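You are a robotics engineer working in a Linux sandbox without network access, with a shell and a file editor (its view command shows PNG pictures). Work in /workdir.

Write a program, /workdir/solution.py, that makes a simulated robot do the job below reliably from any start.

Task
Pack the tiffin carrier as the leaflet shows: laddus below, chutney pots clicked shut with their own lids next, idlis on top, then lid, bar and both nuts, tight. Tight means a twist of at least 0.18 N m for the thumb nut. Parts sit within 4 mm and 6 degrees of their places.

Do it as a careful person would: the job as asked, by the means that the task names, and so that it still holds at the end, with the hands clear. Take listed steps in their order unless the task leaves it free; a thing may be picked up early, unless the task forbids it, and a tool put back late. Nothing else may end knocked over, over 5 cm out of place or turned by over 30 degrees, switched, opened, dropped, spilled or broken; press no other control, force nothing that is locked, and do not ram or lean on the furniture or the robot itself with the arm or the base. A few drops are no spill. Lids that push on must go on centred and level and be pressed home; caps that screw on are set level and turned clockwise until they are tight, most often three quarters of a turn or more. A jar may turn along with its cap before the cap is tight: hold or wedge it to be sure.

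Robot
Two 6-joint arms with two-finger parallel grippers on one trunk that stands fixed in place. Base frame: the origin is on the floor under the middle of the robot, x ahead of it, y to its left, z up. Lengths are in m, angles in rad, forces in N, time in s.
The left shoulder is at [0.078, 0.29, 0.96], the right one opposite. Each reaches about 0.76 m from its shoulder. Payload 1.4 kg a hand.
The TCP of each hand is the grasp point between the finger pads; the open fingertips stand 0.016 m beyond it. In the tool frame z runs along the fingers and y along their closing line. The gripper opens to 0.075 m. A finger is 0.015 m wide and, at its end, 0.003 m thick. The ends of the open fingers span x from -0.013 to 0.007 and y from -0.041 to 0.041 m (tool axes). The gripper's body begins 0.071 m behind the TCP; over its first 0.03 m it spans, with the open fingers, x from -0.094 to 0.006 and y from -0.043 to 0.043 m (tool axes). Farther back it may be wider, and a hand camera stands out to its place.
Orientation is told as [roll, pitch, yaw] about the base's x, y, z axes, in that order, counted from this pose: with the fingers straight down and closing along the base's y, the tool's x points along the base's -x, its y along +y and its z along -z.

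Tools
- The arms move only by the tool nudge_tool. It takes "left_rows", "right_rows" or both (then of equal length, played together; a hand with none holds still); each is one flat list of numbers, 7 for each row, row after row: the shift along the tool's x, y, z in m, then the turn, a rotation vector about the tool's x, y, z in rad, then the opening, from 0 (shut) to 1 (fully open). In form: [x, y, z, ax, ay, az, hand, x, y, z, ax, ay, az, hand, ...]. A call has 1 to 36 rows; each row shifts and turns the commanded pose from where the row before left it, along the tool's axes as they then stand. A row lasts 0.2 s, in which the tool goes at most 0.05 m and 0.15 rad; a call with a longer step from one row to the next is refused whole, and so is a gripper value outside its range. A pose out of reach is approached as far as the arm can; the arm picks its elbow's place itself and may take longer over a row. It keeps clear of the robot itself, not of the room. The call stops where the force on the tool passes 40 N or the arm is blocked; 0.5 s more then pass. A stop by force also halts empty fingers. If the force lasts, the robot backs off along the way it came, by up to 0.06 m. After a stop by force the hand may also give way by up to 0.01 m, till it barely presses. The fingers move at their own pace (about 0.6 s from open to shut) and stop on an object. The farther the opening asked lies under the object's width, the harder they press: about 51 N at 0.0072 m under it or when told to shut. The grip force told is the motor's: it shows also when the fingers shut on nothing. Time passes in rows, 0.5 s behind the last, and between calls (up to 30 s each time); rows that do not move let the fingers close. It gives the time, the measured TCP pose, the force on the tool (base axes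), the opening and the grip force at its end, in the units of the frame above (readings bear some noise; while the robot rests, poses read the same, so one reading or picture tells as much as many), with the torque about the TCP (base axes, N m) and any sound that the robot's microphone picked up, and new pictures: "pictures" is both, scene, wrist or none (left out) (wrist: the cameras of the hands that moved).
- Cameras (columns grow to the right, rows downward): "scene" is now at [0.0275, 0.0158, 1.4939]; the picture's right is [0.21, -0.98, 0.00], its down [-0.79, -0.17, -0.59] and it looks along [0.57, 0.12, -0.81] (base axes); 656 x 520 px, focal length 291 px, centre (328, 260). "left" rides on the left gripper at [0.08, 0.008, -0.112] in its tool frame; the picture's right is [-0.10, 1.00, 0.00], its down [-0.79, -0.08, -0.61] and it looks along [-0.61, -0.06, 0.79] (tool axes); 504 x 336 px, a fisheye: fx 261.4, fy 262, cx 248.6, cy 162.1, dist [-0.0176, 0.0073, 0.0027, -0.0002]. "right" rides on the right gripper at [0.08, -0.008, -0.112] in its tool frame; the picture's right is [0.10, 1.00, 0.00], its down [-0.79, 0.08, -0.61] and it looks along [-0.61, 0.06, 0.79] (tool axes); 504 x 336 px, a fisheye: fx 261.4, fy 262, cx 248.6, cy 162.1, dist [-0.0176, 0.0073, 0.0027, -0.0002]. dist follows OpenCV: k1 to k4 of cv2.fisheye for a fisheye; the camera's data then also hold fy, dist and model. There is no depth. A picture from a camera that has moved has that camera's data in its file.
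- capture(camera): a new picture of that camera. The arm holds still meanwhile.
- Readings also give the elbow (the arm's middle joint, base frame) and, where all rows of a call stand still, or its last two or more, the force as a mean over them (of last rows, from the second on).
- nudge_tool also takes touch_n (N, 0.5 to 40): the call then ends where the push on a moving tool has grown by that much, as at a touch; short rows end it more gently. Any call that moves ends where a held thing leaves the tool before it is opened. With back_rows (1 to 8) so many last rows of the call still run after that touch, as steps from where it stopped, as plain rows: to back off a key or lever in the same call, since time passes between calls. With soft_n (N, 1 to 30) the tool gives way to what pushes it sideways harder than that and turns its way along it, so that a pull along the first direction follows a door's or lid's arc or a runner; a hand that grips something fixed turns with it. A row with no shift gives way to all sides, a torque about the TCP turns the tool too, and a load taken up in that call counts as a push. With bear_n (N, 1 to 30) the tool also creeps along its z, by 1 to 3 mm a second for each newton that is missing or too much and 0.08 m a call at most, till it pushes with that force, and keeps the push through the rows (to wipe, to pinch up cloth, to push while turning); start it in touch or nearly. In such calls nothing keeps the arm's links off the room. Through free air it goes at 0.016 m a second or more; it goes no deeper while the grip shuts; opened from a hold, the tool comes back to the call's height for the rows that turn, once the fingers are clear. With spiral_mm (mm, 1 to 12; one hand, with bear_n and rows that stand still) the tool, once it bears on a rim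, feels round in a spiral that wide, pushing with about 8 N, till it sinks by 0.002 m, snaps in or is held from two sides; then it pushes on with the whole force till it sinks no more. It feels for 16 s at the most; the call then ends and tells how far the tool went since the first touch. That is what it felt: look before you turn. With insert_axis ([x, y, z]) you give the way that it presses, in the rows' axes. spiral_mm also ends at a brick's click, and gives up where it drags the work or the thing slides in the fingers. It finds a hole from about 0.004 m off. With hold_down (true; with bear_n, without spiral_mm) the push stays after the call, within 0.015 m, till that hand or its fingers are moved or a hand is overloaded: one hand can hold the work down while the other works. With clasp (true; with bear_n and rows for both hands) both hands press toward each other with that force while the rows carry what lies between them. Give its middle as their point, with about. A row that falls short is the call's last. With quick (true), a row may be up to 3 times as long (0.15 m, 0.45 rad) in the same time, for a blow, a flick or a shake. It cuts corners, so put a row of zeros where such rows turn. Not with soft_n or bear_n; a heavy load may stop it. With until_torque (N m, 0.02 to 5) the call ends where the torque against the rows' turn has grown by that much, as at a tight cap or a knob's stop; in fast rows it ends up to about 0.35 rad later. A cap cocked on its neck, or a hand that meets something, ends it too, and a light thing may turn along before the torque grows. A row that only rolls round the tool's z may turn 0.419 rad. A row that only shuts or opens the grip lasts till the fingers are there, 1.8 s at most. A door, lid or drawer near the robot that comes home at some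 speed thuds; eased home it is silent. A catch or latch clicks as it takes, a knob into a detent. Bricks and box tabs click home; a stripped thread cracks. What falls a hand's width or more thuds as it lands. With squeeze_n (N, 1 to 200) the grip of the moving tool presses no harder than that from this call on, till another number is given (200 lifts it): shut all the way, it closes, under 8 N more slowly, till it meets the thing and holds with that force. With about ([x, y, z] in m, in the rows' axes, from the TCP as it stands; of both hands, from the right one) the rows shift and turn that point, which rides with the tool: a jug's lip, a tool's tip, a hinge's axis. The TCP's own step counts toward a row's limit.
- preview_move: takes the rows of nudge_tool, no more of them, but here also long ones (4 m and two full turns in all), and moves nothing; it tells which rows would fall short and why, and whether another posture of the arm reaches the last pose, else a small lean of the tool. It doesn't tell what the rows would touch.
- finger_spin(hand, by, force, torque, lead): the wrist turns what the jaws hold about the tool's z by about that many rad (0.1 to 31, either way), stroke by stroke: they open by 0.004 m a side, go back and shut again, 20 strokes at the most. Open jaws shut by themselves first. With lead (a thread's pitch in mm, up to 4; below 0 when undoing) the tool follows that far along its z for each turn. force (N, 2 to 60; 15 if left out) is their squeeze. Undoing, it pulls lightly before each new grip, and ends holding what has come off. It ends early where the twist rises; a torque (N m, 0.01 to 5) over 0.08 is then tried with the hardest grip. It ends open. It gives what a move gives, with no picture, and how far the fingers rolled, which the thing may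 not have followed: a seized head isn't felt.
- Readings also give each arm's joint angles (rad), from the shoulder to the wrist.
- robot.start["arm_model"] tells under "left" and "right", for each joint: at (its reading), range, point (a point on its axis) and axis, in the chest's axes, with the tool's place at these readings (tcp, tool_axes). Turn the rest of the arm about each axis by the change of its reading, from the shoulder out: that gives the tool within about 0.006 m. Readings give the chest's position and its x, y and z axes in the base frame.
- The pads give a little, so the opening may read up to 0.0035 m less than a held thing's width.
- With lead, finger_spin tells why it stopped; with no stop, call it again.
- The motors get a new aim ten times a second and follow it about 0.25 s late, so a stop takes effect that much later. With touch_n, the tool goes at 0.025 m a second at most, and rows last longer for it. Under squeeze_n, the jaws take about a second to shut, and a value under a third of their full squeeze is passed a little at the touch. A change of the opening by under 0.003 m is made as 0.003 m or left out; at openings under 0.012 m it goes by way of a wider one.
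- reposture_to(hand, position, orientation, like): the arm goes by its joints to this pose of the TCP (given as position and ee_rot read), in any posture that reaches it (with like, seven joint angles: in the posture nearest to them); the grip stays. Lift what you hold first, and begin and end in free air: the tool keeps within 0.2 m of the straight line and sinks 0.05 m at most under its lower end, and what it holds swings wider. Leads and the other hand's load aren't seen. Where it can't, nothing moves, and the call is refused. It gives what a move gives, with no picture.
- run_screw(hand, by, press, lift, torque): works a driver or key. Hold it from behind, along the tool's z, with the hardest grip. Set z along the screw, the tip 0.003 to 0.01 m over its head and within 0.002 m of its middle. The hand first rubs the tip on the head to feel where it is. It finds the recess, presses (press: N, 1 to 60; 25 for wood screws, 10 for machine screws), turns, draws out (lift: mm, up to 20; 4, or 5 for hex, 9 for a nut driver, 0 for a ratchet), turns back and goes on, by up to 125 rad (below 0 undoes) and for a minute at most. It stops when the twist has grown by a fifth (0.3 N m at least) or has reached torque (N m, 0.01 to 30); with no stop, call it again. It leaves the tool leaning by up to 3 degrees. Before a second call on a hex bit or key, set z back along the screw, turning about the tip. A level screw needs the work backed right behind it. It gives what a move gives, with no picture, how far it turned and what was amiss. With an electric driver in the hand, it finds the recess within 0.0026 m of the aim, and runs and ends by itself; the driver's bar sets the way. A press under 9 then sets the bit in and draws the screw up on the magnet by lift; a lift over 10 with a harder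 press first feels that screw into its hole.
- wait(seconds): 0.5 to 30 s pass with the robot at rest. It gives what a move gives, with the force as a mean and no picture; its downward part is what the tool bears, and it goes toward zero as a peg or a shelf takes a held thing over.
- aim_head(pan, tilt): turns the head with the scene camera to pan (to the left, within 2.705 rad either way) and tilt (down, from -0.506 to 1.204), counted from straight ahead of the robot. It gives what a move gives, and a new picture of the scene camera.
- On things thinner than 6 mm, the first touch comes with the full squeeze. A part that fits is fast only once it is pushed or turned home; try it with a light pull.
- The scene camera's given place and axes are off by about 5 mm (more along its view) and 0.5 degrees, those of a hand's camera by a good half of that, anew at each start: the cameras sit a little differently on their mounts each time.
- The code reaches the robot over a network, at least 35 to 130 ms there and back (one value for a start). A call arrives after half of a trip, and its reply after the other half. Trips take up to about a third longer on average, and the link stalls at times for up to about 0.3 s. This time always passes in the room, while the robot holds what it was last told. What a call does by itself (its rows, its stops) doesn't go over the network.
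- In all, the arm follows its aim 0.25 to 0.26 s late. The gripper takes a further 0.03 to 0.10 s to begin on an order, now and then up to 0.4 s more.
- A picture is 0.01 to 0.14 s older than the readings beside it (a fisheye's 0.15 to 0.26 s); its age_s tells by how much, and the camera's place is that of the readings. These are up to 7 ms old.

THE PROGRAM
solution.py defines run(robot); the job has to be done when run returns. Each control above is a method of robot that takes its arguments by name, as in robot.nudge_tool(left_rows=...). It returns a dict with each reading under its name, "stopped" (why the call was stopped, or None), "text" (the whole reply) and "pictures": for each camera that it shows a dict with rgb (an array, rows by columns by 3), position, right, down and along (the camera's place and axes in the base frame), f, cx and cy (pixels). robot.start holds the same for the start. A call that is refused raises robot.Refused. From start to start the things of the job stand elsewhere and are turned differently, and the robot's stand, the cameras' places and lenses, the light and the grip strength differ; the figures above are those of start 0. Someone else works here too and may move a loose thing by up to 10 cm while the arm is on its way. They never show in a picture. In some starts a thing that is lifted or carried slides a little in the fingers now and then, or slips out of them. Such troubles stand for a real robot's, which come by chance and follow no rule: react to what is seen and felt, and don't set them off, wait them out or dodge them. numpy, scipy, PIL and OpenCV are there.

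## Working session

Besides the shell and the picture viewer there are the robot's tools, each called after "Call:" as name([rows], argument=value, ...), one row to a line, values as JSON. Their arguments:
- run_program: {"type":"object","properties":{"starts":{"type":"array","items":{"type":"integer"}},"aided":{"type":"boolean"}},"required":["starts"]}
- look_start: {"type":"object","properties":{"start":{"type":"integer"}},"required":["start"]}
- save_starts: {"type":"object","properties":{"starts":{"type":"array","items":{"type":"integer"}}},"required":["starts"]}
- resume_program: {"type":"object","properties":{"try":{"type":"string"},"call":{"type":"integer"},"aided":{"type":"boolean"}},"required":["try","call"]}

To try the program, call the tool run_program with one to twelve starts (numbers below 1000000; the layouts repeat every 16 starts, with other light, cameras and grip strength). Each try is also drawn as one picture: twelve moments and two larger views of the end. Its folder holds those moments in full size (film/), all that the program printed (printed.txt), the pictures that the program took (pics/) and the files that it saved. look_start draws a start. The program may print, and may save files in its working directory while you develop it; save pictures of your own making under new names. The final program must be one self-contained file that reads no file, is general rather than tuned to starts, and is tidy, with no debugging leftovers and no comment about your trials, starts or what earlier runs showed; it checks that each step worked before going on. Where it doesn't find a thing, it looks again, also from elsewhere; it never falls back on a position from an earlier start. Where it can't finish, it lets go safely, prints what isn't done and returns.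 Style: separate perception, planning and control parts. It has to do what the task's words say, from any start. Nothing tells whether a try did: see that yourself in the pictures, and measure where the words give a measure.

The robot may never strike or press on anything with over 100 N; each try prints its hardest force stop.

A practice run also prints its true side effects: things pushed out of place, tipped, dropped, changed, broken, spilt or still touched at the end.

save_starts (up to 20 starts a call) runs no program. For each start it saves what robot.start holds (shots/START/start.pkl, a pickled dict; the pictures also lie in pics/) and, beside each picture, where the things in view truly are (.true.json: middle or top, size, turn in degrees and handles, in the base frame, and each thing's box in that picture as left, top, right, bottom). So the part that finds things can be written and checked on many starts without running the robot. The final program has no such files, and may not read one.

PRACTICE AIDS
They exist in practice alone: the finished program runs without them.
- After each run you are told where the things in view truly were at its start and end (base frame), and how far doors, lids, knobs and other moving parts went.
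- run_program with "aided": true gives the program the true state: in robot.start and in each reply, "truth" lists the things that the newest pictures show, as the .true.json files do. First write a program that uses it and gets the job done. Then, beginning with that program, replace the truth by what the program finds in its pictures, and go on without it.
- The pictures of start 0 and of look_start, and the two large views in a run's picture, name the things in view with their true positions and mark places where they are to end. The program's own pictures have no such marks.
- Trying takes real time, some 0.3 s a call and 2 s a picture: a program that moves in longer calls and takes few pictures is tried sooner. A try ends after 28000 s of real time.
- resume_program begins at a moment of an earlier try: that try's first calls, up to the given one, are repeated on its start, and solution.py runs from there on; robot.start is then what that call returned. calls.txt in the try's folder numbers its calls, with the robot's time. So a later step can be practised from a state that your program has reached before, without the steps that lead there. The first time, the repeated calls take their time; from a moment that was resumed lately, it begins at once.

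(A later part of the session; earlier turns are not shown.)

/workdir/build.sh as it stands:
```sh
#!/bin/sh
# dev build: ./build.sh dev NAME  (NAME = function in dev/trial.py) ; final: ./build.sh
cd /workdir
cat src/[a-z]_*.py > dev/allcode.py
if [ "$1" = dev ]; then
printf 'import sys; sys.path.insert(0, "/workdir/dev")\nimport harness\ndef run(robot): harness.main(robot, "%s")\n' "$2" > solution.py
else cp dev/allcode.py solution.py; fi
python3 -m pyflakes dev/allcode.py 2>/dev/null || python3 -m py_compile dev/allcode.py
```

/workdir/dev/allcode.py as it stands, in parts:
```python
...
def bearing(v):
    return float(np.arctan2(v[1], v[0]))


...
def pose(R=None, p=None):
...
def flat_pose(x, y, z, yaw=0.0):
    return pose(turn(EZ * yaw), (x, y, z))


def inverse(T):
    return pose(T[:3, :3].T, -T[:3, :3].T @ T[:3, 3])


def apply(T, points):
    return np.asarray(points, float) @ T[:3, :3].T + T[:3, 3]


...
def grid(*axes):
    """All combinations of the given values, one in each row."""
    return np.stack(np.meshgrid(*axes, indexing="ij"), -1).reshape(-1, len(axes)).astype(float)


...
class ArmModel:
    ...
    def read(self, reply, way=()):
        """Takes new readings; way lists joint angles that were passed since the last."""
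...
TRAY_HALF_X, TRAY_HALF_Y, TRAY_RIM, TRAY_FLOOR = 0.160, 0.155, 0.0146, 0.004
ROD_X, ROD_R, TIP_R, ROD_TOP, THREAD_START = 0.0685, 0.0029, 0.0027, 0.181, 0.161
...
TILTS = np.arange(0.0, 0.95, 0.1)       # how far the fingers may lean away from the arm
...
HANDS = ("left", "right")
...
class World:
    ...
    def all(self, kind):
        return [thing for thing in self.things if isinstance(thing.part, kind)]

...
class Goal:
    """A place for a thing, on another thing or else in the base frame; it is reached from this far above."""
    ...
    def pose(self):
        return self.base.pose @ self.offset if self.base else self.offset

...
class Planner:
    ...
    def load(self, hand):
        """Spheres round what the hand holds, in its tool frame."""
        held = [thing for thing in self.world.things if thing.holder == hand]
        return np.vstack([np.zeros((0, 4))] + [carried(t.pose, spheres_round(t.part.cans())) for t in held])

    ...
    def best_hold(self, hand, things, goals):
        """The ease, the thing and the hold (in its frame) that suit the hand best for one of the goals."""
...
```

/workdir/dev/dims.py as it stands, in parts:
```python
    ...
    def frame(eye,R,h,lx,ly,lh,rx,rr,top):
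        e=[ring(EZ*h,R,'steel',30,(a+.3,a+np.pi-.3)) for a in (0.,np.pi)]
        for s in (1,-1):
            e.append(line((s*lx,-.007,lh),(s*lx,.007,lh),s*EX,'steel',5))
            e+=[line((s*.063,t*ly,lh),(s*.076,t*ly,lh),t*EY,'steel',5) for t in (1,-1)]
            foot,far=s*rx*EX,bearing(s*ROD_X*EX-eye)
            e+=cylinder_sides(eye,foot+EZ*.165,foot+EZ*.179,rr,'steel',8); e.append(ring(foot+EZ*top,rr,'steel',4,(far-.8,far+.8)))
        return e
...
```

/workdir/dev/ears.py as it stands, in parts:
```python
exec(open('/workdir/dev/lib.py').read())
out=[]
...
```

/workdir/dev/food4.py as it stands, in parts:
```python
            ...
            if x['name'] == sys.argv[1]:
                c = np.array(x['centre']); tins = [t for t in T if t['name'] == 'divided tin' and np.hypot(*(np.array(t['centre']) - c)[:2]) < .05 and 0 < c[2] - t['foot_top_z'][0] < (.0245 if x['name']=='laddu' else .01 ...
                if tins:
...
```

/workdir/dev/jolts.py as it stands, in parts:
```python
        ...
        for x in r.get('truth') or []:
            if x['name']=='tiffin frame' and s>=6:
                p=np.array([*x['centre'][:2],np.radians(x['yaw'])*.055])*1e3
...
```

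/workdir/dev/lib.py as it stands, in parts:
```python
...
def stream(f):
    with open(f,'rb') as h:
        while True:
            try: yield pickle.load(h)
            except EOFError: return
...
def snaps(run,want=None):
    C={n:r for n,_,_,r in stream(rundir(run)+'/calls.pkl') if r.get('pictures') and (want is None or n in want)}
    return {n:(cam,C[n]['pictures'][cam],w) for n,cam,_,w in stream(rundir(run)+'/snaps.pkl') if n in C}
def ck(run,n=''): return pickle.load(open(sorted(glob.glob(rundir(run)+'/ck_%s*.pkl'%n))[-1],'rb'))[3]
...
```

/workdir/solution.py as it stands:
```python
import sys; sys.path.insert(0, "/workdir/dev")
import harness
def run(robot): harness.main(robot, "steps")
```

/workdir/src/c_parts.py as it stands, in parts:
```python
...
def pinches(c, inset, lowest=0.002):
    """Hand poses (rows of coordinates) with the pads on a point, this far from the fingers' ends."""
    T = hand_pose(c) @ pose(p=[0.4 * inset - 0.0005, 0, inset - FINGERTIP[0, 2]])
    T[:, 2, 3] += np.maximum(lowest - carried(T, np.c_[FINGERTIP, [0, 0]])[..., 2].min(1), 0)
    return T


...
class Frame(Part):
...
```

```bash
cd /workdir && sed -n '/STEP 4 /,/STEP 5 /p' runs/027_start23/log.txt | grep -v "pulse \|  move" | cut -c1-170 | head -100
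```

```text
[54] STEP 4 setting the frame ready
[55] look s cam 0.8mm 0.06deg tra:100 tra:100 fra:99 lad:100 idl:100 idl:100 idl:100 idl:100 redC:96 greC:89 red:93 gre:95 bar:78 nut:78 lad:100 lad:100 lad:100 nut:80 di
[59] look l cam 0.4mm 0.07deg tra:95 fra:93(0.7,0.1) lad:80 idl:100 idl:100 bar:86
[59]   settle True 0 pulses [ 1.   0.   0.  -1.1 -2.2 -1.2] -> [ 1.   0.   0.  -1.1 -2.2 -1.2]
[61]   settle True 1 pulses [ 1.7 -0.3  3.8 -2.9 -9.6 -0.2] -> [ 0.6 -0.4  0.5 -2.3  0.7  2.2]
[62] look l cam 0.2mm 0.11deg tra:95 fra:92 bar:83
[65] look l cam 0.6mm 0.25deg tra:96 fra!13(0.1,0.0) lad:84 gre:89 bar:91 lad:76
[67] look l cam 1.3mm 0.15deg tra:95 fra!16(0.4,0.0) lad:91 idl:100 idl:90 bar!30 lad:91 lad:100 lad:97 div:73
[69] look l cam 0.3mm 0.09deg tra:95 fra!16(0.2,0.0) lad:84 idl:80 idl:100 bar:62 lad:97 lad:84 lad:88
[71]   settle False 2 pulses [-14.5  15.6 -17.8  39.7  42.3   5. ] -> [-15.2  15.2 -17.6  41.6  41.3   2.1]
[75]   LOCATE frame
[77] look l cam 1.1mm 0.32deg tra:91 fra!18 idl:84 idl:100 redC:100 greC:100 red:95 gre:100 bar:84 nut:85 nut:87
[79] look l cam 0.7mm 0.09deg tra:100 tra:100 fra!21 lad:88 idl:100 idl:100 gre:94 bar:76 lad:84 lad:84 lad:100 div:79 div:96
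[81] look l cam 0.4mm 0.09deg fra:97 lad:93 idl:100 idl:100 bar:65
[81]   settle True 0 pulses [ 0.  -0.3  0.   3.4  2.9 -0.4] -> [ 0.  -0.3  0.   3.4  2.9 -0.4]
[82]   settle True 0 pulses [ 0.4 -0.1  0.3 -3.7 -5.   1.1] -> [ 0.4 -0.1  0.3 -3.7 -5.   1.1]
[83] look l cam 0.4mm 0.05deg fra:97 lad:100 idl:100 bar:79
[86] look l cam 0.5mm 0.24deg fra!18(0.2,0.0) gre:59 bar:68
[88] look l cam 0.3mm 0.16deg tra:96 fra!17(0.1,0.0) idl:96 redC:69 gre:95 bar:79
[90] look l cam 0.3mm 0.06deg tra:93 fra!9(0.1,0.0) idl:50 redC:50 gre:84 bar:84
[98]   settle False 8 pulses [-1.1  2.7 -9.8 12.4  3.1  1.2] -> [ -2.3   1.8 -10.   12.6   1.7   2.4]
[102]   LOCATE frame
[104] look l cam 1.2mm 0.10deg tra:89(0.8,0.0) fra:90(18.0,6.8) idl:73(0.8,0.0) idl:97(0.8,0.0) redC:96(0.8,0.0) greC:98(0.8,0.0) red:92(0.8,0.0) gre:100(0.8,0.0) bar:89(
[106] look l cam 0.5mm 0.12deg fra:97 lad:84 idl:100 bar:78 lad:94
[106]   settle True 0 pulses [-1.  -1.2  0.  -1.5  6.5  0.8] -> [-1.  -1.2  0.  -1.5  6.5  0.8]
[109]   settle True 2 pulses [-0.7  0.3 -2.4  0.1  3.9  0.4] -> [-0.4 -0.2  0.4 -6.6 -3.9 -0.2]
[110] look l cam 0.1mm 0.02deg fra:95 lad:100 idl:92 bar:72 lad:83
[113] look l cam 0.5mm 0.20deg fra:81(28.1,9.9) idl!25 gre:60 bar:78
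[115] look l cam 0.4mm 0.14deg tra:96 fra!17(0.1,0.0) lad:94 idl:62 idl:96 redC:69 greC:85 gre:84 bar:88
[117] look l cam 0.4mm 0.11deg tra:97 fra!10(0.0,0.0) lad:87 idl:78 idl:96 redC:69 greC:56 gre:82 bar:91
[125]   settle False 8 pulses [ 2.6  2.2 -5.9  5.9 -9.7 -0.3] -> [  2.1   2.2  -5.6   7.3 -13.    6.9]
[129]   LOCATE frame
[131] look l cam 0.7mm 0.09deg tra:85 fra:92(15.3,8.4) lad:87(0.7,0.0) idl:71 redC:83 gre:95 bar:100 lad:53(0.7,0.0)
[133] look l cam 0.4mm 0.15deg fra:92 lad:88 idl:100 gre!0 bar:71 lad:100
[133]   settle True 0 pulses [-1.5 -0.8  0.  -3.4 16.2  2.4] -> [-1.5 -0.8  0.  -3.4 16.2  2.4]
[136]   settle True 2 pulses [ 0.7 -1.4  1.6 -7.5 -6.1  0.5] -> [ 0.1  0.  -0.3  0.2 -0.4  0.4]
[137] look l cam 0.1mm 0.06deg fra:94 lad:100 idl:87 bar:67 lad:100
[140] look l cam 0.3mm 0.15deg fra!14(0.1,0.0) bar:68
[142] look l cam 0.2mm 0.08deg tra:96 fra!17(0.0,0.0) idl:84 redC:51 gre:95 bar:85
[144] look l cam 0.3mm 0.08deg tra:96 fra!13(0.0,0.0) idl:64 gre:86 bar:87
[152]   settle False 8 pulses [  0.5   3.5 -10.4  10.    0.6   1.7] -> [ -1.    2.7 -10.3  10.    0.6   3. ]
[156]   LOCATE frame
[158] look l cam 0.6mm 0.07deg tra:89 fra:89(14.9,5.5) idl:93 idl:97 redC:100 greC:90 gre:98 bar:83 nut:78
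[158] the frame does not stay where it is put
[159] look s cam 0.3mm 0.01deg tra:100 tra:93 idl:83 idl:100 idl:100 redC:93 greC:96 red:95 gre:85 bar:74 nut:78 lad:100 lad:100 lad:100 nut:80 div:55 pot:78 div!33
[161] look l cam 0.7mm 0.10deg fra:100 lad:91 idl:100 gre:68 bar:81 lad:84
[161]   settle True 0 pulses [-1.5 -1.6  0.  -2.7 10.4  2.5] -> [-1.5 -1.6  0.  -2.7 10.4  2.5]
[162]   settle True 0 pulses [-0.6 -0.2 -1.1  0.4  0.7 -2.5] -> [-0.6 -0.2 -1.1  0.4  0.7 -2.5]
[163] look l cam 0.1mm 0.05deg fra:91 lad:96 idl:100 gre:73 bar:75 lad:100
[166] look l cam 0.4mm 0.17deg tra:80 fra:82(28.1,9.3) gre:90 bar:79
[168] look l cam 0.5mm 0.19deg tra:100 fra!25(0.2,0.0) lad:68 idl:57 idl:65 redC:90 greC:92 gre:98 bar:86
[170] look l cam 0.3mm 0.04deg tra:100 lad:71 idl:74 idl:59 redC:93 greC:69 gre:95 bar:87
[175]   settle True 5 pulses [ 2.2  1.9 -4.9  5.5 -5.1  2.2] -> [ 1.1  1.6 -4.8  7.8 -5.5  5. ]
[179]   LOCATE frame
[181] look l cam 0.8mm 0.18deg tra:88 tra:100 fra:79(16.2,2.6) lad:100 idl:97 idl:96 idl:97 idl:93 redC:100 greC:100 red:93 gre:98 bar:79 lad:84(0.7,0.0) lad:91 lad:100 n
[183] look l cam 0.3mm 0.03deg tra:96 fra:99 lad:95 gre:66 bar:91 lad:100 lad:91
[183]   settle True 0 pulses [ 0.3  0.6  0.   4.4 -0.3  4.8] -> [ 0.3  0.6  0.   4.4 -0.3  4.8]
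[187]   settle True 3 pulses [ 0.3 -0.7 -1.5 -1.4 -0.4 -5.9] -> [-0.3 -0.5  0.1 -2.1 -2.1 -1.5]
[188] look l cam 0.3mm 0.09deg tra:91 fra:91 lad:88 gre:79 bar:74 lad:71 lad:94
[191] look l cam 0.4mm 0.11deg tra:91 fra:77(26.4,9.4) idl:76 redC:64 gre:74 bar:91
[193] look l cam 0.6mm 0.12deg tra:96 fra!17(0.0,0.0) lad:79 idl:60 idl:100 redC:76 gre:86 bar:92
[195] look l cam 0.5mm 0.13deg tra:97 fra!8(0.0,0.0) lad:76 idl:68 idl:100 redC:72 greC:67 gre:95 bar:91
[203]   settle False 8 pulses [  3.9   2.4  -6.5   8.5 -11.8  -2.3] -> [  2.7   1.6  -6.4   8.6 -11.5   7. ]
[207]   LOCATE frame
[209] look l cam 0.9mm 0.09deg tra:81 fra:79(17.9,7.7) lad:94(0.7,0.0) idl:64 redC:70 gre:95 bar:95 lad:65(0.7,0.0)
[211] look l cam 0.5mm 0.10deg fra:94 lad:84 idl:100 gre!29 bar:80 lad:100
[211]   settle True 0 pulses [-0.6 -0.6  0.  -2.6  7.2 -2.1] -> [-0.6 -0.6  0.  -2.6  7.2 -2.1]
[212]   settle True 0 pulses [ 0.2 -0.3 -0.3 -2.6 -0.6  0.1] -> [ 0.2 -0.3 -0.3 -2.6 -0.6  0.1]
[213] look l cam 0.3mm 0.09deg fra:94 lad:100 idl:93 bar:72 lad:94
[216] look l cam 0.2mm 0.12deg tra:85 fra!14(0.1,0.0) idl!33 gre:69 bar:78
[218] look l cam 0.3mm 0.06deg tra:93 fra!17(0.0,0.0) idl:96 redC:72 gre:98 bar:80
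[220] look l cam 0.2mm 0.08deg tra:96 fra!12(0.0,0.0) idl:85 redC:68 gre:95 bar:89
[222]   settle False 2 pulses [ -2.5   6.8 -11.4  21.    7.9   2.3] -> [ -2.9   6.4 -11.5  21.1   7.8   3. ]
[226]   LOCATE frame
[228] look l cam 0.7mm 0.09deg tra:85 fra:88(17.8,4.5) idl:78 redC:88 gre:100 bar:83 lad:59(0.7,0.0) nut:100
[230] look l cam 0.5mm 0.11deg fra:98 lad:94 gre:78 bar:77 lad:100 lad:90
[230]   settle True 0 pulses [-0.9 -0.2  0.  -3.4 10.8  9.3] -> [-0.9 -0.2  0.  -3.4 10.8  9.3]
[233]   settle True 2 pulses [-0.5 -0.1 -1.7  1.7  5.  -2.5] -> [-0.7 -0.5  0.3  0.5 -1.3 -0.2]
[234] look l cam 0.2mm 0.03deg tra:90 fra:93 lad:96 gre:68 bar:73 lad:85
[237] look l cam 0.3mm 0.12deg tra:95 fra:79(27.2,9.4) idl:57 redC:70 gre:91 bar:87
[239] look l cam 0.4mm 0.15deg tra:96 fra!16(0.1,0.0) lad:74 idl:57 idl:96 redC:86 greC:92 gre:95 bar:88
[241] look l cam 0.4mm 0.08deg tra:97 fra!9(0.0,0.0) lad:82 idl:61 idl:100 redC:76 greC:73 gre:93 bar:91
[249]   settle False 8 pulses [  3.    2.9  -7.1   9.  -10.7   2.8] -> [  2.3   2.8  -6.9  13.7 -15.5   7.8]
[253]   LOCATE frame
[255] look l cam 0.8mm 0.18deg tra:95 fra:74(16.1,8.0) lad:76 idl:97 idl:100 idl:100 idl:97 redC:100 greC:98 red:93 gre:100 bar:89 nut:78 nut:87
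[255] the frame does not stay where it is put
[256] look s cam 0.2mm 0.01deg tra:100 tra:88 fra:100 lad:100 idl:100 idl:100 idl:100 redC:86 greC:98 red:95 bar:76 nut:78 lad:100 lad:100 lad:100 nut:83 div:53 pot:79 li
[258] look l cam 0.2mm 0.05deg fra:99 lad:88 idl:100 gre!24 bar:80 lad:94
[258]   settle True 0 pulses [0.2 0.4 0.  0.6 2.1 0.6] -> [0.2 0.4 0.  0.6 2.1 0.6]
[259]   settle True 0 pulses [ 0.6 -0.3 -0.5 -2.9 -3.2  0.4] -> [ 0.6 -0.3 -0.5 -2.9 -3.2  0.4]
[260] look l cam 0.3mm 0.02deg fra:94 lad:100 idl:93 bar:70 lad:94
[263] look l cam 0.2mm 0.11deg fra!15(0.1,0.0) gre:69 bar:88
[265] look l cam 0.4mm 0.16deg tra:96 fra!14(0.0,0.0) idl!0 idl:96 redC:79 gre:98 bar:90
[267] look l cam 0.1mm 0.08deg tra:93 fra!13(0.0,0.0) idl:85 redC:65 gre:89 bar:89
[269]   settle False 2 pulses [  0.2   6.6 -11.5  21.8   3.4   1.4] -> [ -1.8   5.1 -11.8  22.9   4.6   4.4]
[273]   LOCATE frame
[275] look l cam 0.6mm 0.21deg tra:86 fra:86(18.6,6.2) idl:79 redC:87 gre:97 bar:83
[277] look l cam 0.4mm 0.15deg fra:92 lad:84 idl:92 gre:55 bar:81 lad:84
[277]   settle True 0 pulses [-1.5 -1.1  0.  -3.1 12.6  0. ] -> [-1.5 -1.1  0.  -3.1 12.6  0. ]
[279]   settle True 1 pulses [-1.  -0.1 -1.3 -0.7  5.1 -1.8] -> [ 0.2 -0.6  0.5 -5.1 -3.5 -1.5]
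```

```bash
cd /workdir && export OMP_NUM_THREADS=1 OPENBLAS_NUM_THREADS=1 && cat src/f_plan.py
```

```text
# =====================================================================================
# Planning: room for the hand, ways between poses, viewpoints, and how to hold things.
# A hand pose is planned as x, y, z, roll, pitch, yaw (see hand_pose).
# =====================================================================================

AMPLE_ROOM = 0.03
HOVER = 0.035           # a hand stops this far above a thing to look at it
ARM_LENGTH = 0.3        # weighs a turn of the hand against a shift
EASY_REACH, STROKE_STEP = 0.48, 0.05
TRUNK_FRONT, TRUNK_TOP = 0.10, 1.0
SIDE_ROOM = {"left": 0.25, "right": 0.10}   # how far past the outer edge of the trays an arm may swing
BACK_ROOM = 0.07                            # and how far past their far edge
ARM_BERTH, WRIST_BERTH = 0.02, 0.018        # the robot keeps its arms this far apart, and a wrist so much farther


def spheres_round(cans):
    """Small spheres along the lower and upper edges of cans."""
    rings = [ring(np.array([x, y, z]), r - 0.002, "", max(6, int(r / 0.0016)))[0]
             for x, y, _, r, bottom, top in cans for z in {bottom + 0.002, max(top - 0.002, bottom + 0.002)}]
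    points = np.vstack(rings)
    return np.c_[points, np.full(len(points), 0.002)]


def distance_to_cans(spheres, cans):
    """Least gap between each set of spheres and the cans, which count as standing on the table."""
    flat = np.float32(spheres.reshape(-1, 4))
    gaps = np.full(len(flat), AMPLE_ROOM, np.float32)
    index = np.arange(len(flat))
    x, y, z, r = flat.T
    for cx, cy, inner, outer, _, top in np.float32(cans[np.argsort(-cans[:, 5])]):
        low = z - r < top + AMPLE_ROOM
        if not low.all():
            index, x, y, z, r = (a[low] for a in (index, x, y, z, r))
        rho = np.sqrt((x - cx) ** 2 + (y - cy) ** 2)
        near = np.flatnonzero(rho - r < outer + AMPLE_ROOM)
        side = np.maximum(rho[near] - outer, inner - rho[near] if inner > 0 else -1)
        above = z[near] - top
        here = np.hypot(np.maximum(side, 0), np.maximum(above, 0)) + np.minimum(np.maximum(side, above), 0) - r[near]
        gaps[index[near]] = np.minimum(gaps[index[near]], here)
    return gaps.reshape(spheres.shape[:-1]).min(-1)


def with_berth(spheres):
    """The spheres of an arm, which end with the three of its wrist, as the other arm must keep off them."""
    spheres = spheres.copy()
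    spheres[..., -3:, 3] += WRIST_BERTH
    return spheres


def screened(points, eye, spheres):
    """Which points lie behind a sphere, seen from the eye."""
    rays, centres = unit(points - eye), spheres[:, :3] - eye
    along = np.clip(rays @ centres.T, 0, np.linalg.norm(points - eye, axis=1)[:, None])
    return ((centres ** 2).sum(1) - 2 * along * (rays @ centres.T) + along ** 2 < (spheres[:, 3] + 0.004) ** 2).any(1)


def next_try(misses, catch, view):
    """Where a rod most likely is, given where it was missed; pictures leave most doubt along the view."""
    places = grid(*[np.arange(-16, 17) * catch / 4] * 2, [0.0])
    chance = (1 + ((places @ view / 2.5) ** 2 + (places @ np.cross(EZ, view)) ** 2) / catch ** 2) ** -2.0
    for miss in misses:
        chance *= 1 - 0.9 * np.exp(-(np.linalg.norm((places - miss)[:, :2], axis=1) / (1.15 * catch)) ** 4)
    return places[chance.argmax()]


def path_length(way):
    steps = np.diff(way, axis=-2)
    return np.maximum(np.linalg.norm(steps[..., :3], axis=-1), ARM_LENGTH * np.linalg.norm(steps[..., 3:], axis=-1))


def subdivided(way, parts):
    t = (np.arange(parts) / parts)[:, None]
    legs = way[..., :-1, None, :] * (1 - t) + way[..., 1:, None, :] * t
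    return np.concatenate([legs.reshape(way.shape[:-2] + (-1, 6)), way[..., -1:, :]], -2)


class Goal:
    """A place for a thing, on another thing or else in the base frame; it is reached from this far above."""

    def __init__(self, base, offset, lift, cost=0.0):
        self.base, self.offset, self.lift, self.cost = base, offset, lift, cost

    @property
    def pose(self):
        return self.base.pose @ self.offset if self.base else self.offset

    def moved(self, by):
        return Goal(self.base, self.offset @ by, self.lift, self.cost)

    def above(self, height):
        return self.pose @ pose(p=EZ * height)


class Planner:
    def __init__(self, world):
        self.world = world
        self.unknown_top = TABLE_Z + ROD_TOP     # things not found yet may stand this high
        self.dice = np.random.default_rng(0)

    def load(self, hand):
        """Spheres round what the hand holds, in its tool frame."""
        held = [thing for thing in self.world.things if thing.holder == hand]
        return np.vstack([np.zeros((0, 4))] + [carried(t.pose, spheres_round(t.part.cans())) for t in held])

    def obstacles(self, hand, without=()):
        world = self.world
        without = [*without] + [thing for thing in world.things if thing.holder == hand]
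        cans = [world.cans(without)] + [placed_cans(thing.part.fittings(), thing.pose) for thing in world.things
                                        if thing.packed and thing not in without]
        x, y = np.linspace(-1, 1, 21) * (TRAY_HALF_X - 0.006), np.linspace(-1, 1, 21) * (TRAY_HALF_Y - 0.006)
        rim = np.vstack([grid(x, y[[0, -1]], [0]), grid(x[[0, -1]], y, [0])])
        for tray in world.all(Tray):
            cans.append(np.c_[apply(tray.pose, rim)[:, :2], np.tile([0, 0.008, 0, TABLE_Z + TRAY_RIM - 0.004], (len(rim), 1))])
        cans.append([[*arm.kin.shoulder[:2], 0, 0.055, 0, 1.05] for arm in world.arms.values()])
        return np.vstack(cans)

    def room(self, hand, T, opening, cans, load=np.zeros((0, 4))):
        """For each of a stack of hand poses: the least gap to anything, and the joints' slack."""
        arm = self.world.arms[hand]
        q = arm.solve(T)
        slack, gaps = arm.kin.slack(q), np.full(T.shape[:-2], -AMPLE_ROOM)
        reached = slack > -0.2
        own = carried(T[reached], np.vstack([hand_spheres(opening), load]))
        links = arm.link_spheres(q[reached])
        lowest = (own[..., 2] - own[..., 3]).min(-1)
        over_table = lowest - self.unknown_top
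        over_table = np.where((self.unknown_top > TABLE_Z) | (over_table < 0), over_table, 3 * over_table)
        trunk = (np.maximum(own[..., 0] - TRUNK_FRONT, own[..., 2] - TRUNK_TOP) - own[..., 3]).min(-1)
        whole = np.concatenate([own[:, ::6], own[:, -len(load) - 12:], links], 1)
        gaps[reached] = np.min([distance_to_cans(own, cans), distance_to_cans(links[:, 9:], cans), over_table, trunk,
                                self.inside_bounds(whole), self.from_other_arm(hand, whole)], 0)
        return gaps, slack

    def inside_bounds(self, spheres):
        trays = np.array([tray.pose[:2, 3] for tray in self.world.all(Tray)])
        if len(trays) < 2:
            return np.full(len(spheres), AMPLE_ROOM)
        x, y, z, r = np.moveaxis(spheres, -1, 0)
        left = trays[:, 1].max() + TRAY_HALF_Y + SIDE_ROOM["left"] - y
        right = y - (trays[:, 1].min() - TRAY_HALF_Y - SIDE_ROOM["right"])
        back = trays[:, 0].max() + TRAY_HALF_X + BACK_ROOM - x
        return (np.minimum(np.minimum(left, right), back) - r).min(-1) + 0.02

    def from_other_arm(self, hand, spheres):
        other = with_berth(self.world.arms[other_hand(hand)].spheres())
        spheres, other = with_berth(spheres), np.vstack([other[:-30:5], other[-30:]])
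        gaps = np.full(len(spheres), AMPLE_ROOM)
        near = np.flatnonzero(np.abs(spheres[..., 1, None] - np.percentile(other[:, 1], [0, 50, 100])).min((1, 2)) < 0.18)
        for chunk in np.array_split(near, len(near) // 200 + 1):
            part = spheres[chunk]
            squares = ((part[..., :3] ** 2).sum(-1)[..., None] + (other[:, :3] ** 2).sum(-1)
                       - 2 * part[..., :3] @ other[:, :3].T)
            gaps[chunk] = (np.sqrt(np.abs(squares)) - part[..., 3:] - other[:, 3]).min((1, 2), initial=1.0) - ARM_BERTH
        return gaps

    def route(self, hand, goal, opening):
        """Corners of a clear way from where the hand is to the goal; a load is kept about level."""
        ends = np.array([hand_coordinates(self.world.arms[hand].tool()), hand_coordinates(goal)])
        cans, load = self.obstacles(hand), self.load(hand)
        end_gaps, end_slack = self.room(hand, hand_pose(ends), opening, cans, load)
        if end_slack[1] < -0.02:
            raise Setback(f"the {hand} hand cannot reach that far")
        end_slack = np.maximum(end_slack, -0.05)

        def fault(ways, parts):
            poses = subdivided(ways, parts)
            gaps, slack = self.room(hand, hand_pose(poses), opening, cans, load)
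            away = [np.linalg.norm(poses[..., :3] - end[:3], axis=-1) for end in ends]
            wanted = np.minimum(np.minimum(*(g - 0.002 + 0.2 * d for g, d in zip(end_gaps, away))), 0.018)
            return np.maximum((wanted - gaps).max(-1), 0) + 0.4 * np.maximum(min(0.06, *end_slack) - 0.005 - slack.min(-1), 0)

        if fault(ends[None], 30)[0] == 0:
            return ends
        middle = ends + [[0.15], [-0.15]] * (ends[1] - ends[0]) + [0, 0, 0.03, 0, 0, 0]
        spread = np.tile([0.06, 0.05, 0.05, 0.0, 0.05 if len(load) else 0.2, 0.3], (2, 1))
        best, least = None, np.inf
        for round_ in range(9):
            corners = middle + spread * self.dice.normal(size=(50, 2, 6)) * self.dice.uniform(0.2, 1.2, (50, 1, 1))
            ways = np.concatenate([np.tile(ends[:1], (50, 1, 1)), corners, np.tile(ends[1:], (50, 1, 1))], 1)
            faults = fault(ways, 10)
            costs = 40 * faults + path_length(ways).sum(-1)
            order = np.argsort(costs)
            if costs[order[0]] < least:
                best, least, left_over = ways[order[0]], costs[order[0]], faults[order[0]]
            if left_over == 0 and round_ >= 1:
                break
            middle, spread = (best[1:3] + corners[order[:5]].mean(0)) / 2, spread * 0.85
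        if left_over > 0.008:
            raise Setback(f"the {hand} hand finds no clear way")
        return best

    def timed(self, hand, way, opening, pace):
        """One pose for each row: slow where there is little room and toward the ends."""
        dense = subdivided(way, 24)
        along = np.r_[0, np.cumsum(path_length(dense))]
        gaps = self.room(hand, hand_pose(dense), opening, self.obstacles(hand), self.load(hand))[0]
        limits = np.clip(gaps, min(0.006, pace), pace)
        limits = (limits + 0.4 * np.abs(along[:, None] - along)).min(1)
        marks = [0.0]
        while marks[-1] < along[-1]:
            ease = min(0.004 + 0.7 * marks[-1], 0.0012 + 0.55 * (along[-1] - marks[-1]))
            marks.append(min(marks[-1] + min(np.interp(marks[-1], along, limits), ease), along[-1]))
        return hand_pose(np.array([np.interp(marks[1:] or [0.0], along, column) for column in dense.T]).T)

    def poses_facing(self, hand, point, distances, opening, n=1200):
        """Hand poses with room round them, drawn at random, from which its camera looks toward a point."""
        arm, draw = self.world.arms[hand], self.dice.uniform
        outward = bearing(point - arm.kin.shoulder)
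        R = (about(2, outward + draw(-0.4, 0.4, n)) @ about(1, -draw(-0.2, 0.6, n))
             @ about(0, draw(-0.25, 0.25, n)) @ about(2, draw(-1.3, 1.3, n)) @ FINGERS_DOWN)
        rays = unit([-0.33, 0, 0.94]) * draw(*distances, (n, 1))
        T = np.tile(np.eye(4), (n, 1, 1))
        T[:, :3, :3] = R
        T[:, :3, 3] = point - (R @ (arm.mount()[:3, 3] + rays)[..., None])[..., 0]
        T = T[(arm.slack(T) > 0.1) & ((R @ unit(rays)[..., None])[:, 2, 0] < -0.35)]
        return T[self.room(hand, T, opening, self.obstacles(hand), self.load(hand))[0] > 0.025]

    def clearest(self, hand, T, things, opening):
        """Of a stack of hand poses, the one with room round it from which most of these things show."""
        world, arm = self.world, self.world.arms[hand]
        if len(T) == 0:
            return None
        gaps, slack = self.room(hand, T, opening, self.obstacles(hand), self.load(hand))
        held = [thing for thing in world.things if thing.holder == hand]
        standing = world.cans(held + [thing for thing in things if not thing.part.period])

        def shown(tool):
            camera, count = tool @ arm.mount(), 0
            spheres = carried(tool, hand_spheres(opening)[:-len(CAMERA_BOOM)])
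            cans = np.vstack([standing] + [placed_cans(thing.part.cans(), tool @ thing.pose) for thing in held])
            for thing in things:
                points = apply(thing.pose, joined(thing.part.outline(apply(inverse(thing.pose), camera[:3, 3])))[0])
                count += ((np.abs(unit(apply(inverse(camera), points))[:, :2]) < (0.75, 0.55)).all(1)
                          & ~screened(points, camera[:3, 3], spheres)
                          & ~hidden(points + 0.001 * EZ, camera[:3, 3], cans, -0.0007)).sum()
            return count

        return max(T[(gaps > 0.012) & (slack > 0.05)], key=shown, default=None)

    def viewpoints(self, hand, point, distances, count, opening=MAX_OPENING):
        """Hand poses, as unlike each other as may be, from which its camera has a point in plain view."""
        arm, T = self.world.arms[hand], self.poses_facing(hand, point, distances, opening)
        if len(T) == 0:
            return []
        q = arm.solve(T) * [2, 2, 2, 1.5, 1.5, 0.7]
        chosen = [np.linalg.norm(q - np.median(q, 0), axis=1).argmin()]
        while len(chosen) < count:
            chosen.append(np.linalg.norm(q[:, None] - q[chosen], axis=2).min(1).argmax())
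        tour = chosen[:1]
        while set(chosen) - set(tour):
            tour.append(min(set(chosen) - set(tour), key=lambda i: np.linalg.norm(q[i] - q[tour[-1]])))
        return list(T[tour])

    def ease(self, hand, T, opening, cans, lift, lean=0.1):
        """How well poses suit the hand, as a gap in m: room round it, and reach there and lifted, where it may lean."""
        arm = self.world.arms[hand]
        raised = T.copy()
        raised[..., 2, 3] += lift
        q = arm.solve(T)
        ease = 0.1 * np.minimum(arm.kin.slack(q), arm.slack(raised) + 0.02 + lean) - 0.001
        fit = ease > 0
        ease[fit] = np.minimum(ease[fit], self.room(hand, T[fit], opening, cans)[0])
        ease[~fit] -= 0.01
        awkward = 0.0003 * np.nan_to_num(4 * q[..., 4] ** 2 + q[..., 5] ** 2) + 0.014 * (1 + T[..., 2, 2])
        return np.minimum(ease, 0.009 + 0.1 * ease) - awkward * np.clip(ease / 0.01, 0.2, 1.0)

    def goal_ease(self, hand, part, goal, holds, without=()):
        """Ease of each hold at a goal, for each turn of the part."""
        T = goal.pose @ part.turns()[:, None] @ holds
        cans, lean = self.obstacles(hand, without), 0.0 if part.hole is not None else 0.1
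        return self.ease(hand, T, part.width + part.release, cans, goal.lift, lean) - goal.cost

    def best_hold(self, hand, things, goals):
        """The ease, the thing and the hold (in its frame) that suit the hand best for one of the goals."""
        part, choices = things[0].part, []
        holds, turns = part.holds(), part.turns()
        at_goal = np.max([self.goal_ease(hand, part, goal, holds, things).max(0) for goal in goals], 0)
        for thing in things:
            at_start = self.ease(hand, thing.pose @ turns[:, None] @ holds, thing.opening, self.obstacles(hand, [thing]), HOVER)
            ease = -0.003 * np.logaddexp(-at_start.max(0) / 0.003, -at_goal / 0.003)
            best = ease.argmax()
            choices.append((ease[best], thing, turns[at_start[:, best].argmax()] @ holds[best]))
        return max(choices, key=lambda choice: choice[0])

    def best_push(self, hand, top, without):
        """The pose of the shut hand that has its fingertips' corner on a point, to push it down."""
        T = hand_pose(grid([top[0]], [top[1]], [top[2]], [0], [-0.2, -0.3, -0.5, -0.6, -0.7], np.arange(24) * np.pi / 12))
        T = T @ pose(p=-FINGERTIP[0])
        return T[self.ease(hand, T, 0.0, self.obstacles(hand, without), HOVER).argmax()]

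    def holds_round(self, hand, nut, opening):
        """For each lean of the hand: its holds on a nut, turned step by step, and at which of them it has room."""
        place, cans = nut.pose[:3, 3], self.obstacles(hand, [nut])
        outward = bearing(place - self.world.arms[hand].kin.shoulder)
        turns = np.array([flat_pose(*place, outward + yaw) for yaw in np.arange(-1.7, 1.71, STROKE_STEP)])
        for hold in nut.part.turning_holds():
            gaps, slack = self.room(hand, turns @ hold, opening, cans)
            yield inverse(nut.pose) @ turns @ hold, (gaps > 0.002) & (slack > 0.12)

    def turning_hand(self, nut):
        """The right hand runs a nut down, unless it has to stretch for it more than the left."""
        stretch = {hand: np.hypot(*(nut.pose[:3, 3] - arm.kin.shoulder)[:2]) for hand, arm in self.world.arms.items()}
        return "left" if stretch["right"] > max(stretch["left"], EASY_REACH) else "right"

    def stroke(self, hand, nut, opening, most):
        """The hold from which a hand can turn a nut clockwise the farthest, and by what angle."""
        strokes = []
        for holds, fit in self.holds_round(hand, nut, opening):
            runs = ndimage.label(fit)[0]
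            longest = np.flatnonzero(runs == np.bincount(runs, fit).argmax())
            steps = min(len(longest) - 1, round(most / STROKE_STEP)) * fit.any()
            strokes.append((holds[longest[(len(longest) + steps) // 2]], steps * STROKE_STEP))
        hold, angle = max(strokes, key=lambda stroke: min(stroke[1], 2.5))
        if angle < 0.4:
            raise Setback(f"the {hand} hand has no room to turn the nut")
        return hold, angle

    def steadying_hold(self, hand, nut, opening, away_from):
        """The hold on a nut that leaves the most room for the other arm, upright over another place."""
        holds = np.vstack([holds[fit] for holds, fit in self.holds_round(hand, nut, opening)])
        if len(holds) == 0:
            raise Setback(f"the {hand} hand has no room to hold the nut")
        arm, other = self.world.arms[hand], self.world.arms[other_hand(hand)]
        q = arm.solve(nut.pose @ holds)
        spheres = with_berth(np.concatenate([carried(nut.pose @ holds, hand_spheres(opening)), arm.link_spheres(q)], 1))
        offsets, along = (spheres[..., :3] - away_from) * [1, 1, 0], unit((other.kin.shoulder - away_from) * [1, 1, 0])
        offsets -= np.maximum(offsets @ along, 0)[..., None] * along
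        widths = np.interp(spheres[..., 2] - away_from[2], [0.0, 0.06], [0.02, 0.07])
        room = (np.linalg.norm(offsets, axis=-1) - spheres[..., 3] - widths).min(-1)
        return holds[(room + 0.03 * np.minimum(arm.kin.slack(q), 0.35)).argmax()]

    def best_goal(self, hand, thing, goals):
        """The goal for a held thing, and its turn there, that suit the hand best. With a nut, the camera
        is to look away from the carrier, so that the rod's tip stands out against the table."""
        hold = inverse(thing.pose)
        ease = np.array([self.goal_ease(hand, thing.part, goal, hold[None])[:, 0] for goal in goals])
        if isinstance(thing.part, Nut) and goals[0].base:
            outward = unit(goals[0].offset[:2, 3]) @ -(thing.part.turns() @ hold)[:, :2, 0].T
            ease += 0.008 * np.minimum(outward, 0.5)
        i, j = np.unravel_index(ease.argmax(), ease.shape)
        return goals[i].moved(thing.part.turns()[j])
```

```bash
cd /workdir && export OMP_NUM_THREADS=1 OPENBLAS_NUM_THREADS=1 && cat > dev/frames.py <<'E'
exec(open('/workdir/dev/lib.py').read())
import os
for d in sorted(glob.glob('/workdir/runs/02[4-9]*')+glob.glob('/workdir/runs/03*')):
    if len(sys.argv)>1 and not any(a in d for a in sys.argv[1:]): continue
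    try:
        C={}
        for n,_,_,r in stream(d+'/calls.pkl'):
            if n>340: break
            if r.get('pictures') and r.get('truth'): C[n]=r['truth']
        cur=None; out=[]
        for n,cam,_,w in stream(d+'/snaps.pkl'):
            if n>340: break
            f=w.all(Frame)
            if not f or n not in C: continue
            f=f[0]; tr=[x for x in C[n] if x['name']=='tiffin frame']
            if f.holder:
                if cur is None:
                    H=inverse(f.pose); cur='%d %s close%4.0f lean%.1f z%+.0f:'%(n,f.holder[0],np.degrees(np.arccos(abs(H[0,1]))),np.arccos(-H[2,2]),np.degrees(np.arctan2(H[1,2],H[0,2]*np.sign(H[0,3]))))
                cur+=' t%s/%.0f'%(tr[0]['tilt'],(tr[0]['foot_top_z'][0]-.74)*1e3) if tr else ' ?'
            elif cur: out.append(cur); cur=None
        print(os.path.basename(d),' | '.join(out[:4]))
    except Exception as e: print(d,repr(e))
E
python3 dev/frames.py
```

```text
024_start10 76 l close  75 lean0.1 z+166: t12/-5 t13/-3 t5/-3
024_start11 66 l close  15 lean0.1 z-104: t1/23 t1/28 t0/6
024_start12 89 l close  30 lean0.3 z-119: t2/16 t1/26 t1/3
024_start13 66 l close  15 lean0.1 z-103: t1/22 t1/30 t0/7
024_start14 65 l close  15 lean0.5 z-105: t2/17 t1/27 t2/1
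024_start15 71 l close  45 lean0.1 z+137: t6/10 t5/18 t4/-3
024_start16 66 l close  60 lean0.3 z-149: t14/-7 t8/9 t4/-3
024_start22 79 r close  75 lean0.3 z-163: t9/4 t5/16 t4/-2
025_start0 
025_start1 
026_start0 
026_start1 
027_start17 66 l close  30 lean0.1 z+118: t2/21 t1/27 t1/6
027_start18 73 l close   0 lean0.3 z-90: t1/24 t0/30 t1/8
027_start19 73 l close  60 lean0.5 z+150: t6/8 t3/19 t0/9
027_start20 76 r close  75 lean0.3 z-165: t12/-2 t13/-3 t6/-4
027_start21 68 l close  45 lean0.3 z+135: t7/7 t3/21 t2/2
027_start23 65 l close  90 lean0.3 z-180: t13/-4 t13/1 t9/-5 | 86 l close  60 lean0.1 z+148: t11/-1 t10/3 t9/-7 | 113 l close  60 lean0.1 z+149: t10/1 t7/11 t7/-5 | 140 l close  60 lean0.1 z+149: t11/-1 t11/2 t9/-7
027_start24 73 r close  60 lean0.5 z-149: t10/-3 t3/15 t1/5
027_start32 66 l close  60 lean0.3 z-150: t16/-6 t15/-7 t9/-6 | 86 l close  75 lean0.1 z+166: t13/-5 t14/-5 t7/-5
```

```bash
cd /workdir && export OMP_NUM_THREADS=1 OPENBLAS_NUM_THREADS=1 && ./build.sh dev steps && cat > dev/fhold.py <<'E'
exec(open('/workdir/dev/lib.py').read())
import os
def holds(angles): return lambda s: pinches(grid([ROD_X],[0],[0.145],[0],-TILTS[1::2],angles),0.010)
for d in sorted(glob.glob('/workdir/runs/02[2347]*')):
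    try:
        cks=[pickle.load(open(f,'rb')) for f in sorted(glob.glob(d+'/ck_*'))[:5]]
        job=[c[3] for c in cks if c[2]==3][0]; end=[c[3] for c in cks if c[2]==4][0]
    except Exception as e: continue
    y=max(apply(job.trays["right"].pose, [-0.13, TRAY_HALF_Y, 0])[1] + 0.085, -0.06)
    goal=Goal(None,flat_pose(*end.frame.pose[:3,3],bearing(end.frame.pose[:3,3]-job.world.arms['right'].kin.shoulder)-np.pi/2),.03)
    out=[]
    for span in (90,45,30,15):
        Frame.holds=holds([np.radians(s*90+a) for s in (1,-1) for a in range(-span,span+1,15)])
        out.append([job.planner.best_hold(h,[job.frame],[goal])[0]*1e3 for h in HANDS])
    print(os.path.basename(d),mm(job.frame.pose[:2,3]) if 0 else (job.frame.pose[:2,3]*1e3).round(),' '.join('%5.1f/%5.1f'%tuple(o) for o in out))
E
python3 dev/fhold.py
```

```text
022_start2 [467.  76.]   6.4/  5.4   6.4/  5.1   6.4/  5.1   6.4/  4.3
022_start3 [573. -34.]   5.3/  4.6   5.3/  4.6   4.6/  4.6   2.4/  4.6
022_start4 [490.   5.]   4.9/  6.2   4.9/  5.9   4.9/  5.6   4.9/  5.6
022_start5 [497.  21.]   6.6/  5.2   6.6/  5.2   6.5/  5.2   6.3/  5.1
022_start7 [481.  58.]   6.3/  5.7   6.0/  5.7   5.9/  5.4   5.7/  5.0
022_start8 [567.   2.]   2.2/  5.3   2.2/  5.0   2.2/  4.5   2.2/  3.8
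023_start0 [544. 168.]   5.7/  1.6   5.6/  1.6   5.4/  1.1   5.2/ -0.2
023_start1 [374.  82.]   7.0/  6.1   7.0/  6.1   7.0/  6.1   7.0/  6.1
023_start4 [490.   5.]   4.9/  6.2   4.9/  5.9   4.9/  5.6   4.9/  5.6
023_start6 [539. -35.]   3.8/  5.2   3.8/  4.9   3.8/  4.9   3.8/  3.7
023_start7 [480.  57.]   6.3/  5.7   6.0/  5.7   5.9/  5.4   5.7/  5.0
023_start9 [497. 146.]   6.2/  4.1   6.2/  3.9   6.2/  3.3   6.2/  2.3
024_start10 [432. 104.]   7.1/  5.6   7.0/  5.6   6.8/  5.6   6.4/  5.3
024_start11 [436. 147.]   6.7/  4.5   6.7/  3.9   6.7/  3.0   6.7/  1.1
024_start12 [507. 138.]   6.6/  3.0   6.6/  3.0   6.6/  3.0   6.6/  3.0
024_start13 [445. 158.]   6.8/  3.8   6.8/  3.3   6.8/  1.7   6.8/ -2.2
024_start14 [523.  16.]   5.8/  5.5   5.8/  5.5   5.8/  5.5   5.8/  5.5
024_start15 [437. 149.]   7.0/  3.7   7.0/  3.7   7.0/  3.7   6.9/  3.7
024_start16 [545. 162.]   5.7/  1.6   5.6/  1.6   5.4/  1.1   5.2/ -0.2
024_start22 [538. -33.]   3.8/  5.2   3.8/  4.9   3.8/  4.9   3.8/  3.8
027_start17 [386.  83.]   7.0/  6.1   7.0/  6.1   7.0/  6.1   7.0/  6.1
027_start18 [471.  70.]   6.4/  5.4   6.4/  5.1   6.4/  5.1   6.4/  4.3
027_start19 [573. -37.]   5.3/  4.6   5.3/  4.6   4.6/  4.6   2.4/  4.6
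027_start20 [505.  -3.]   4.8/  6.2   4.8/  5.9   4.8/  5.6   4.8/  5.5
027_start21 [495.  15.]   6.6/  5.2   6.6/  5.2   6.5/  5.2   6.3/  5.1
027_start23 [482.  62.]   6.3/  5.7   6.0/  5.7   5.9/  5.4   5.8/  5.0
027_start24 [564.  10.]   2.2/  5.3   2.2/  5.0   2.2/  4.5   2.2/  3.8
027_start32 [543. 170.]   5.7/  1.6   5.6/  1.6   5.4/  1.1   5.2/ -0.2
```

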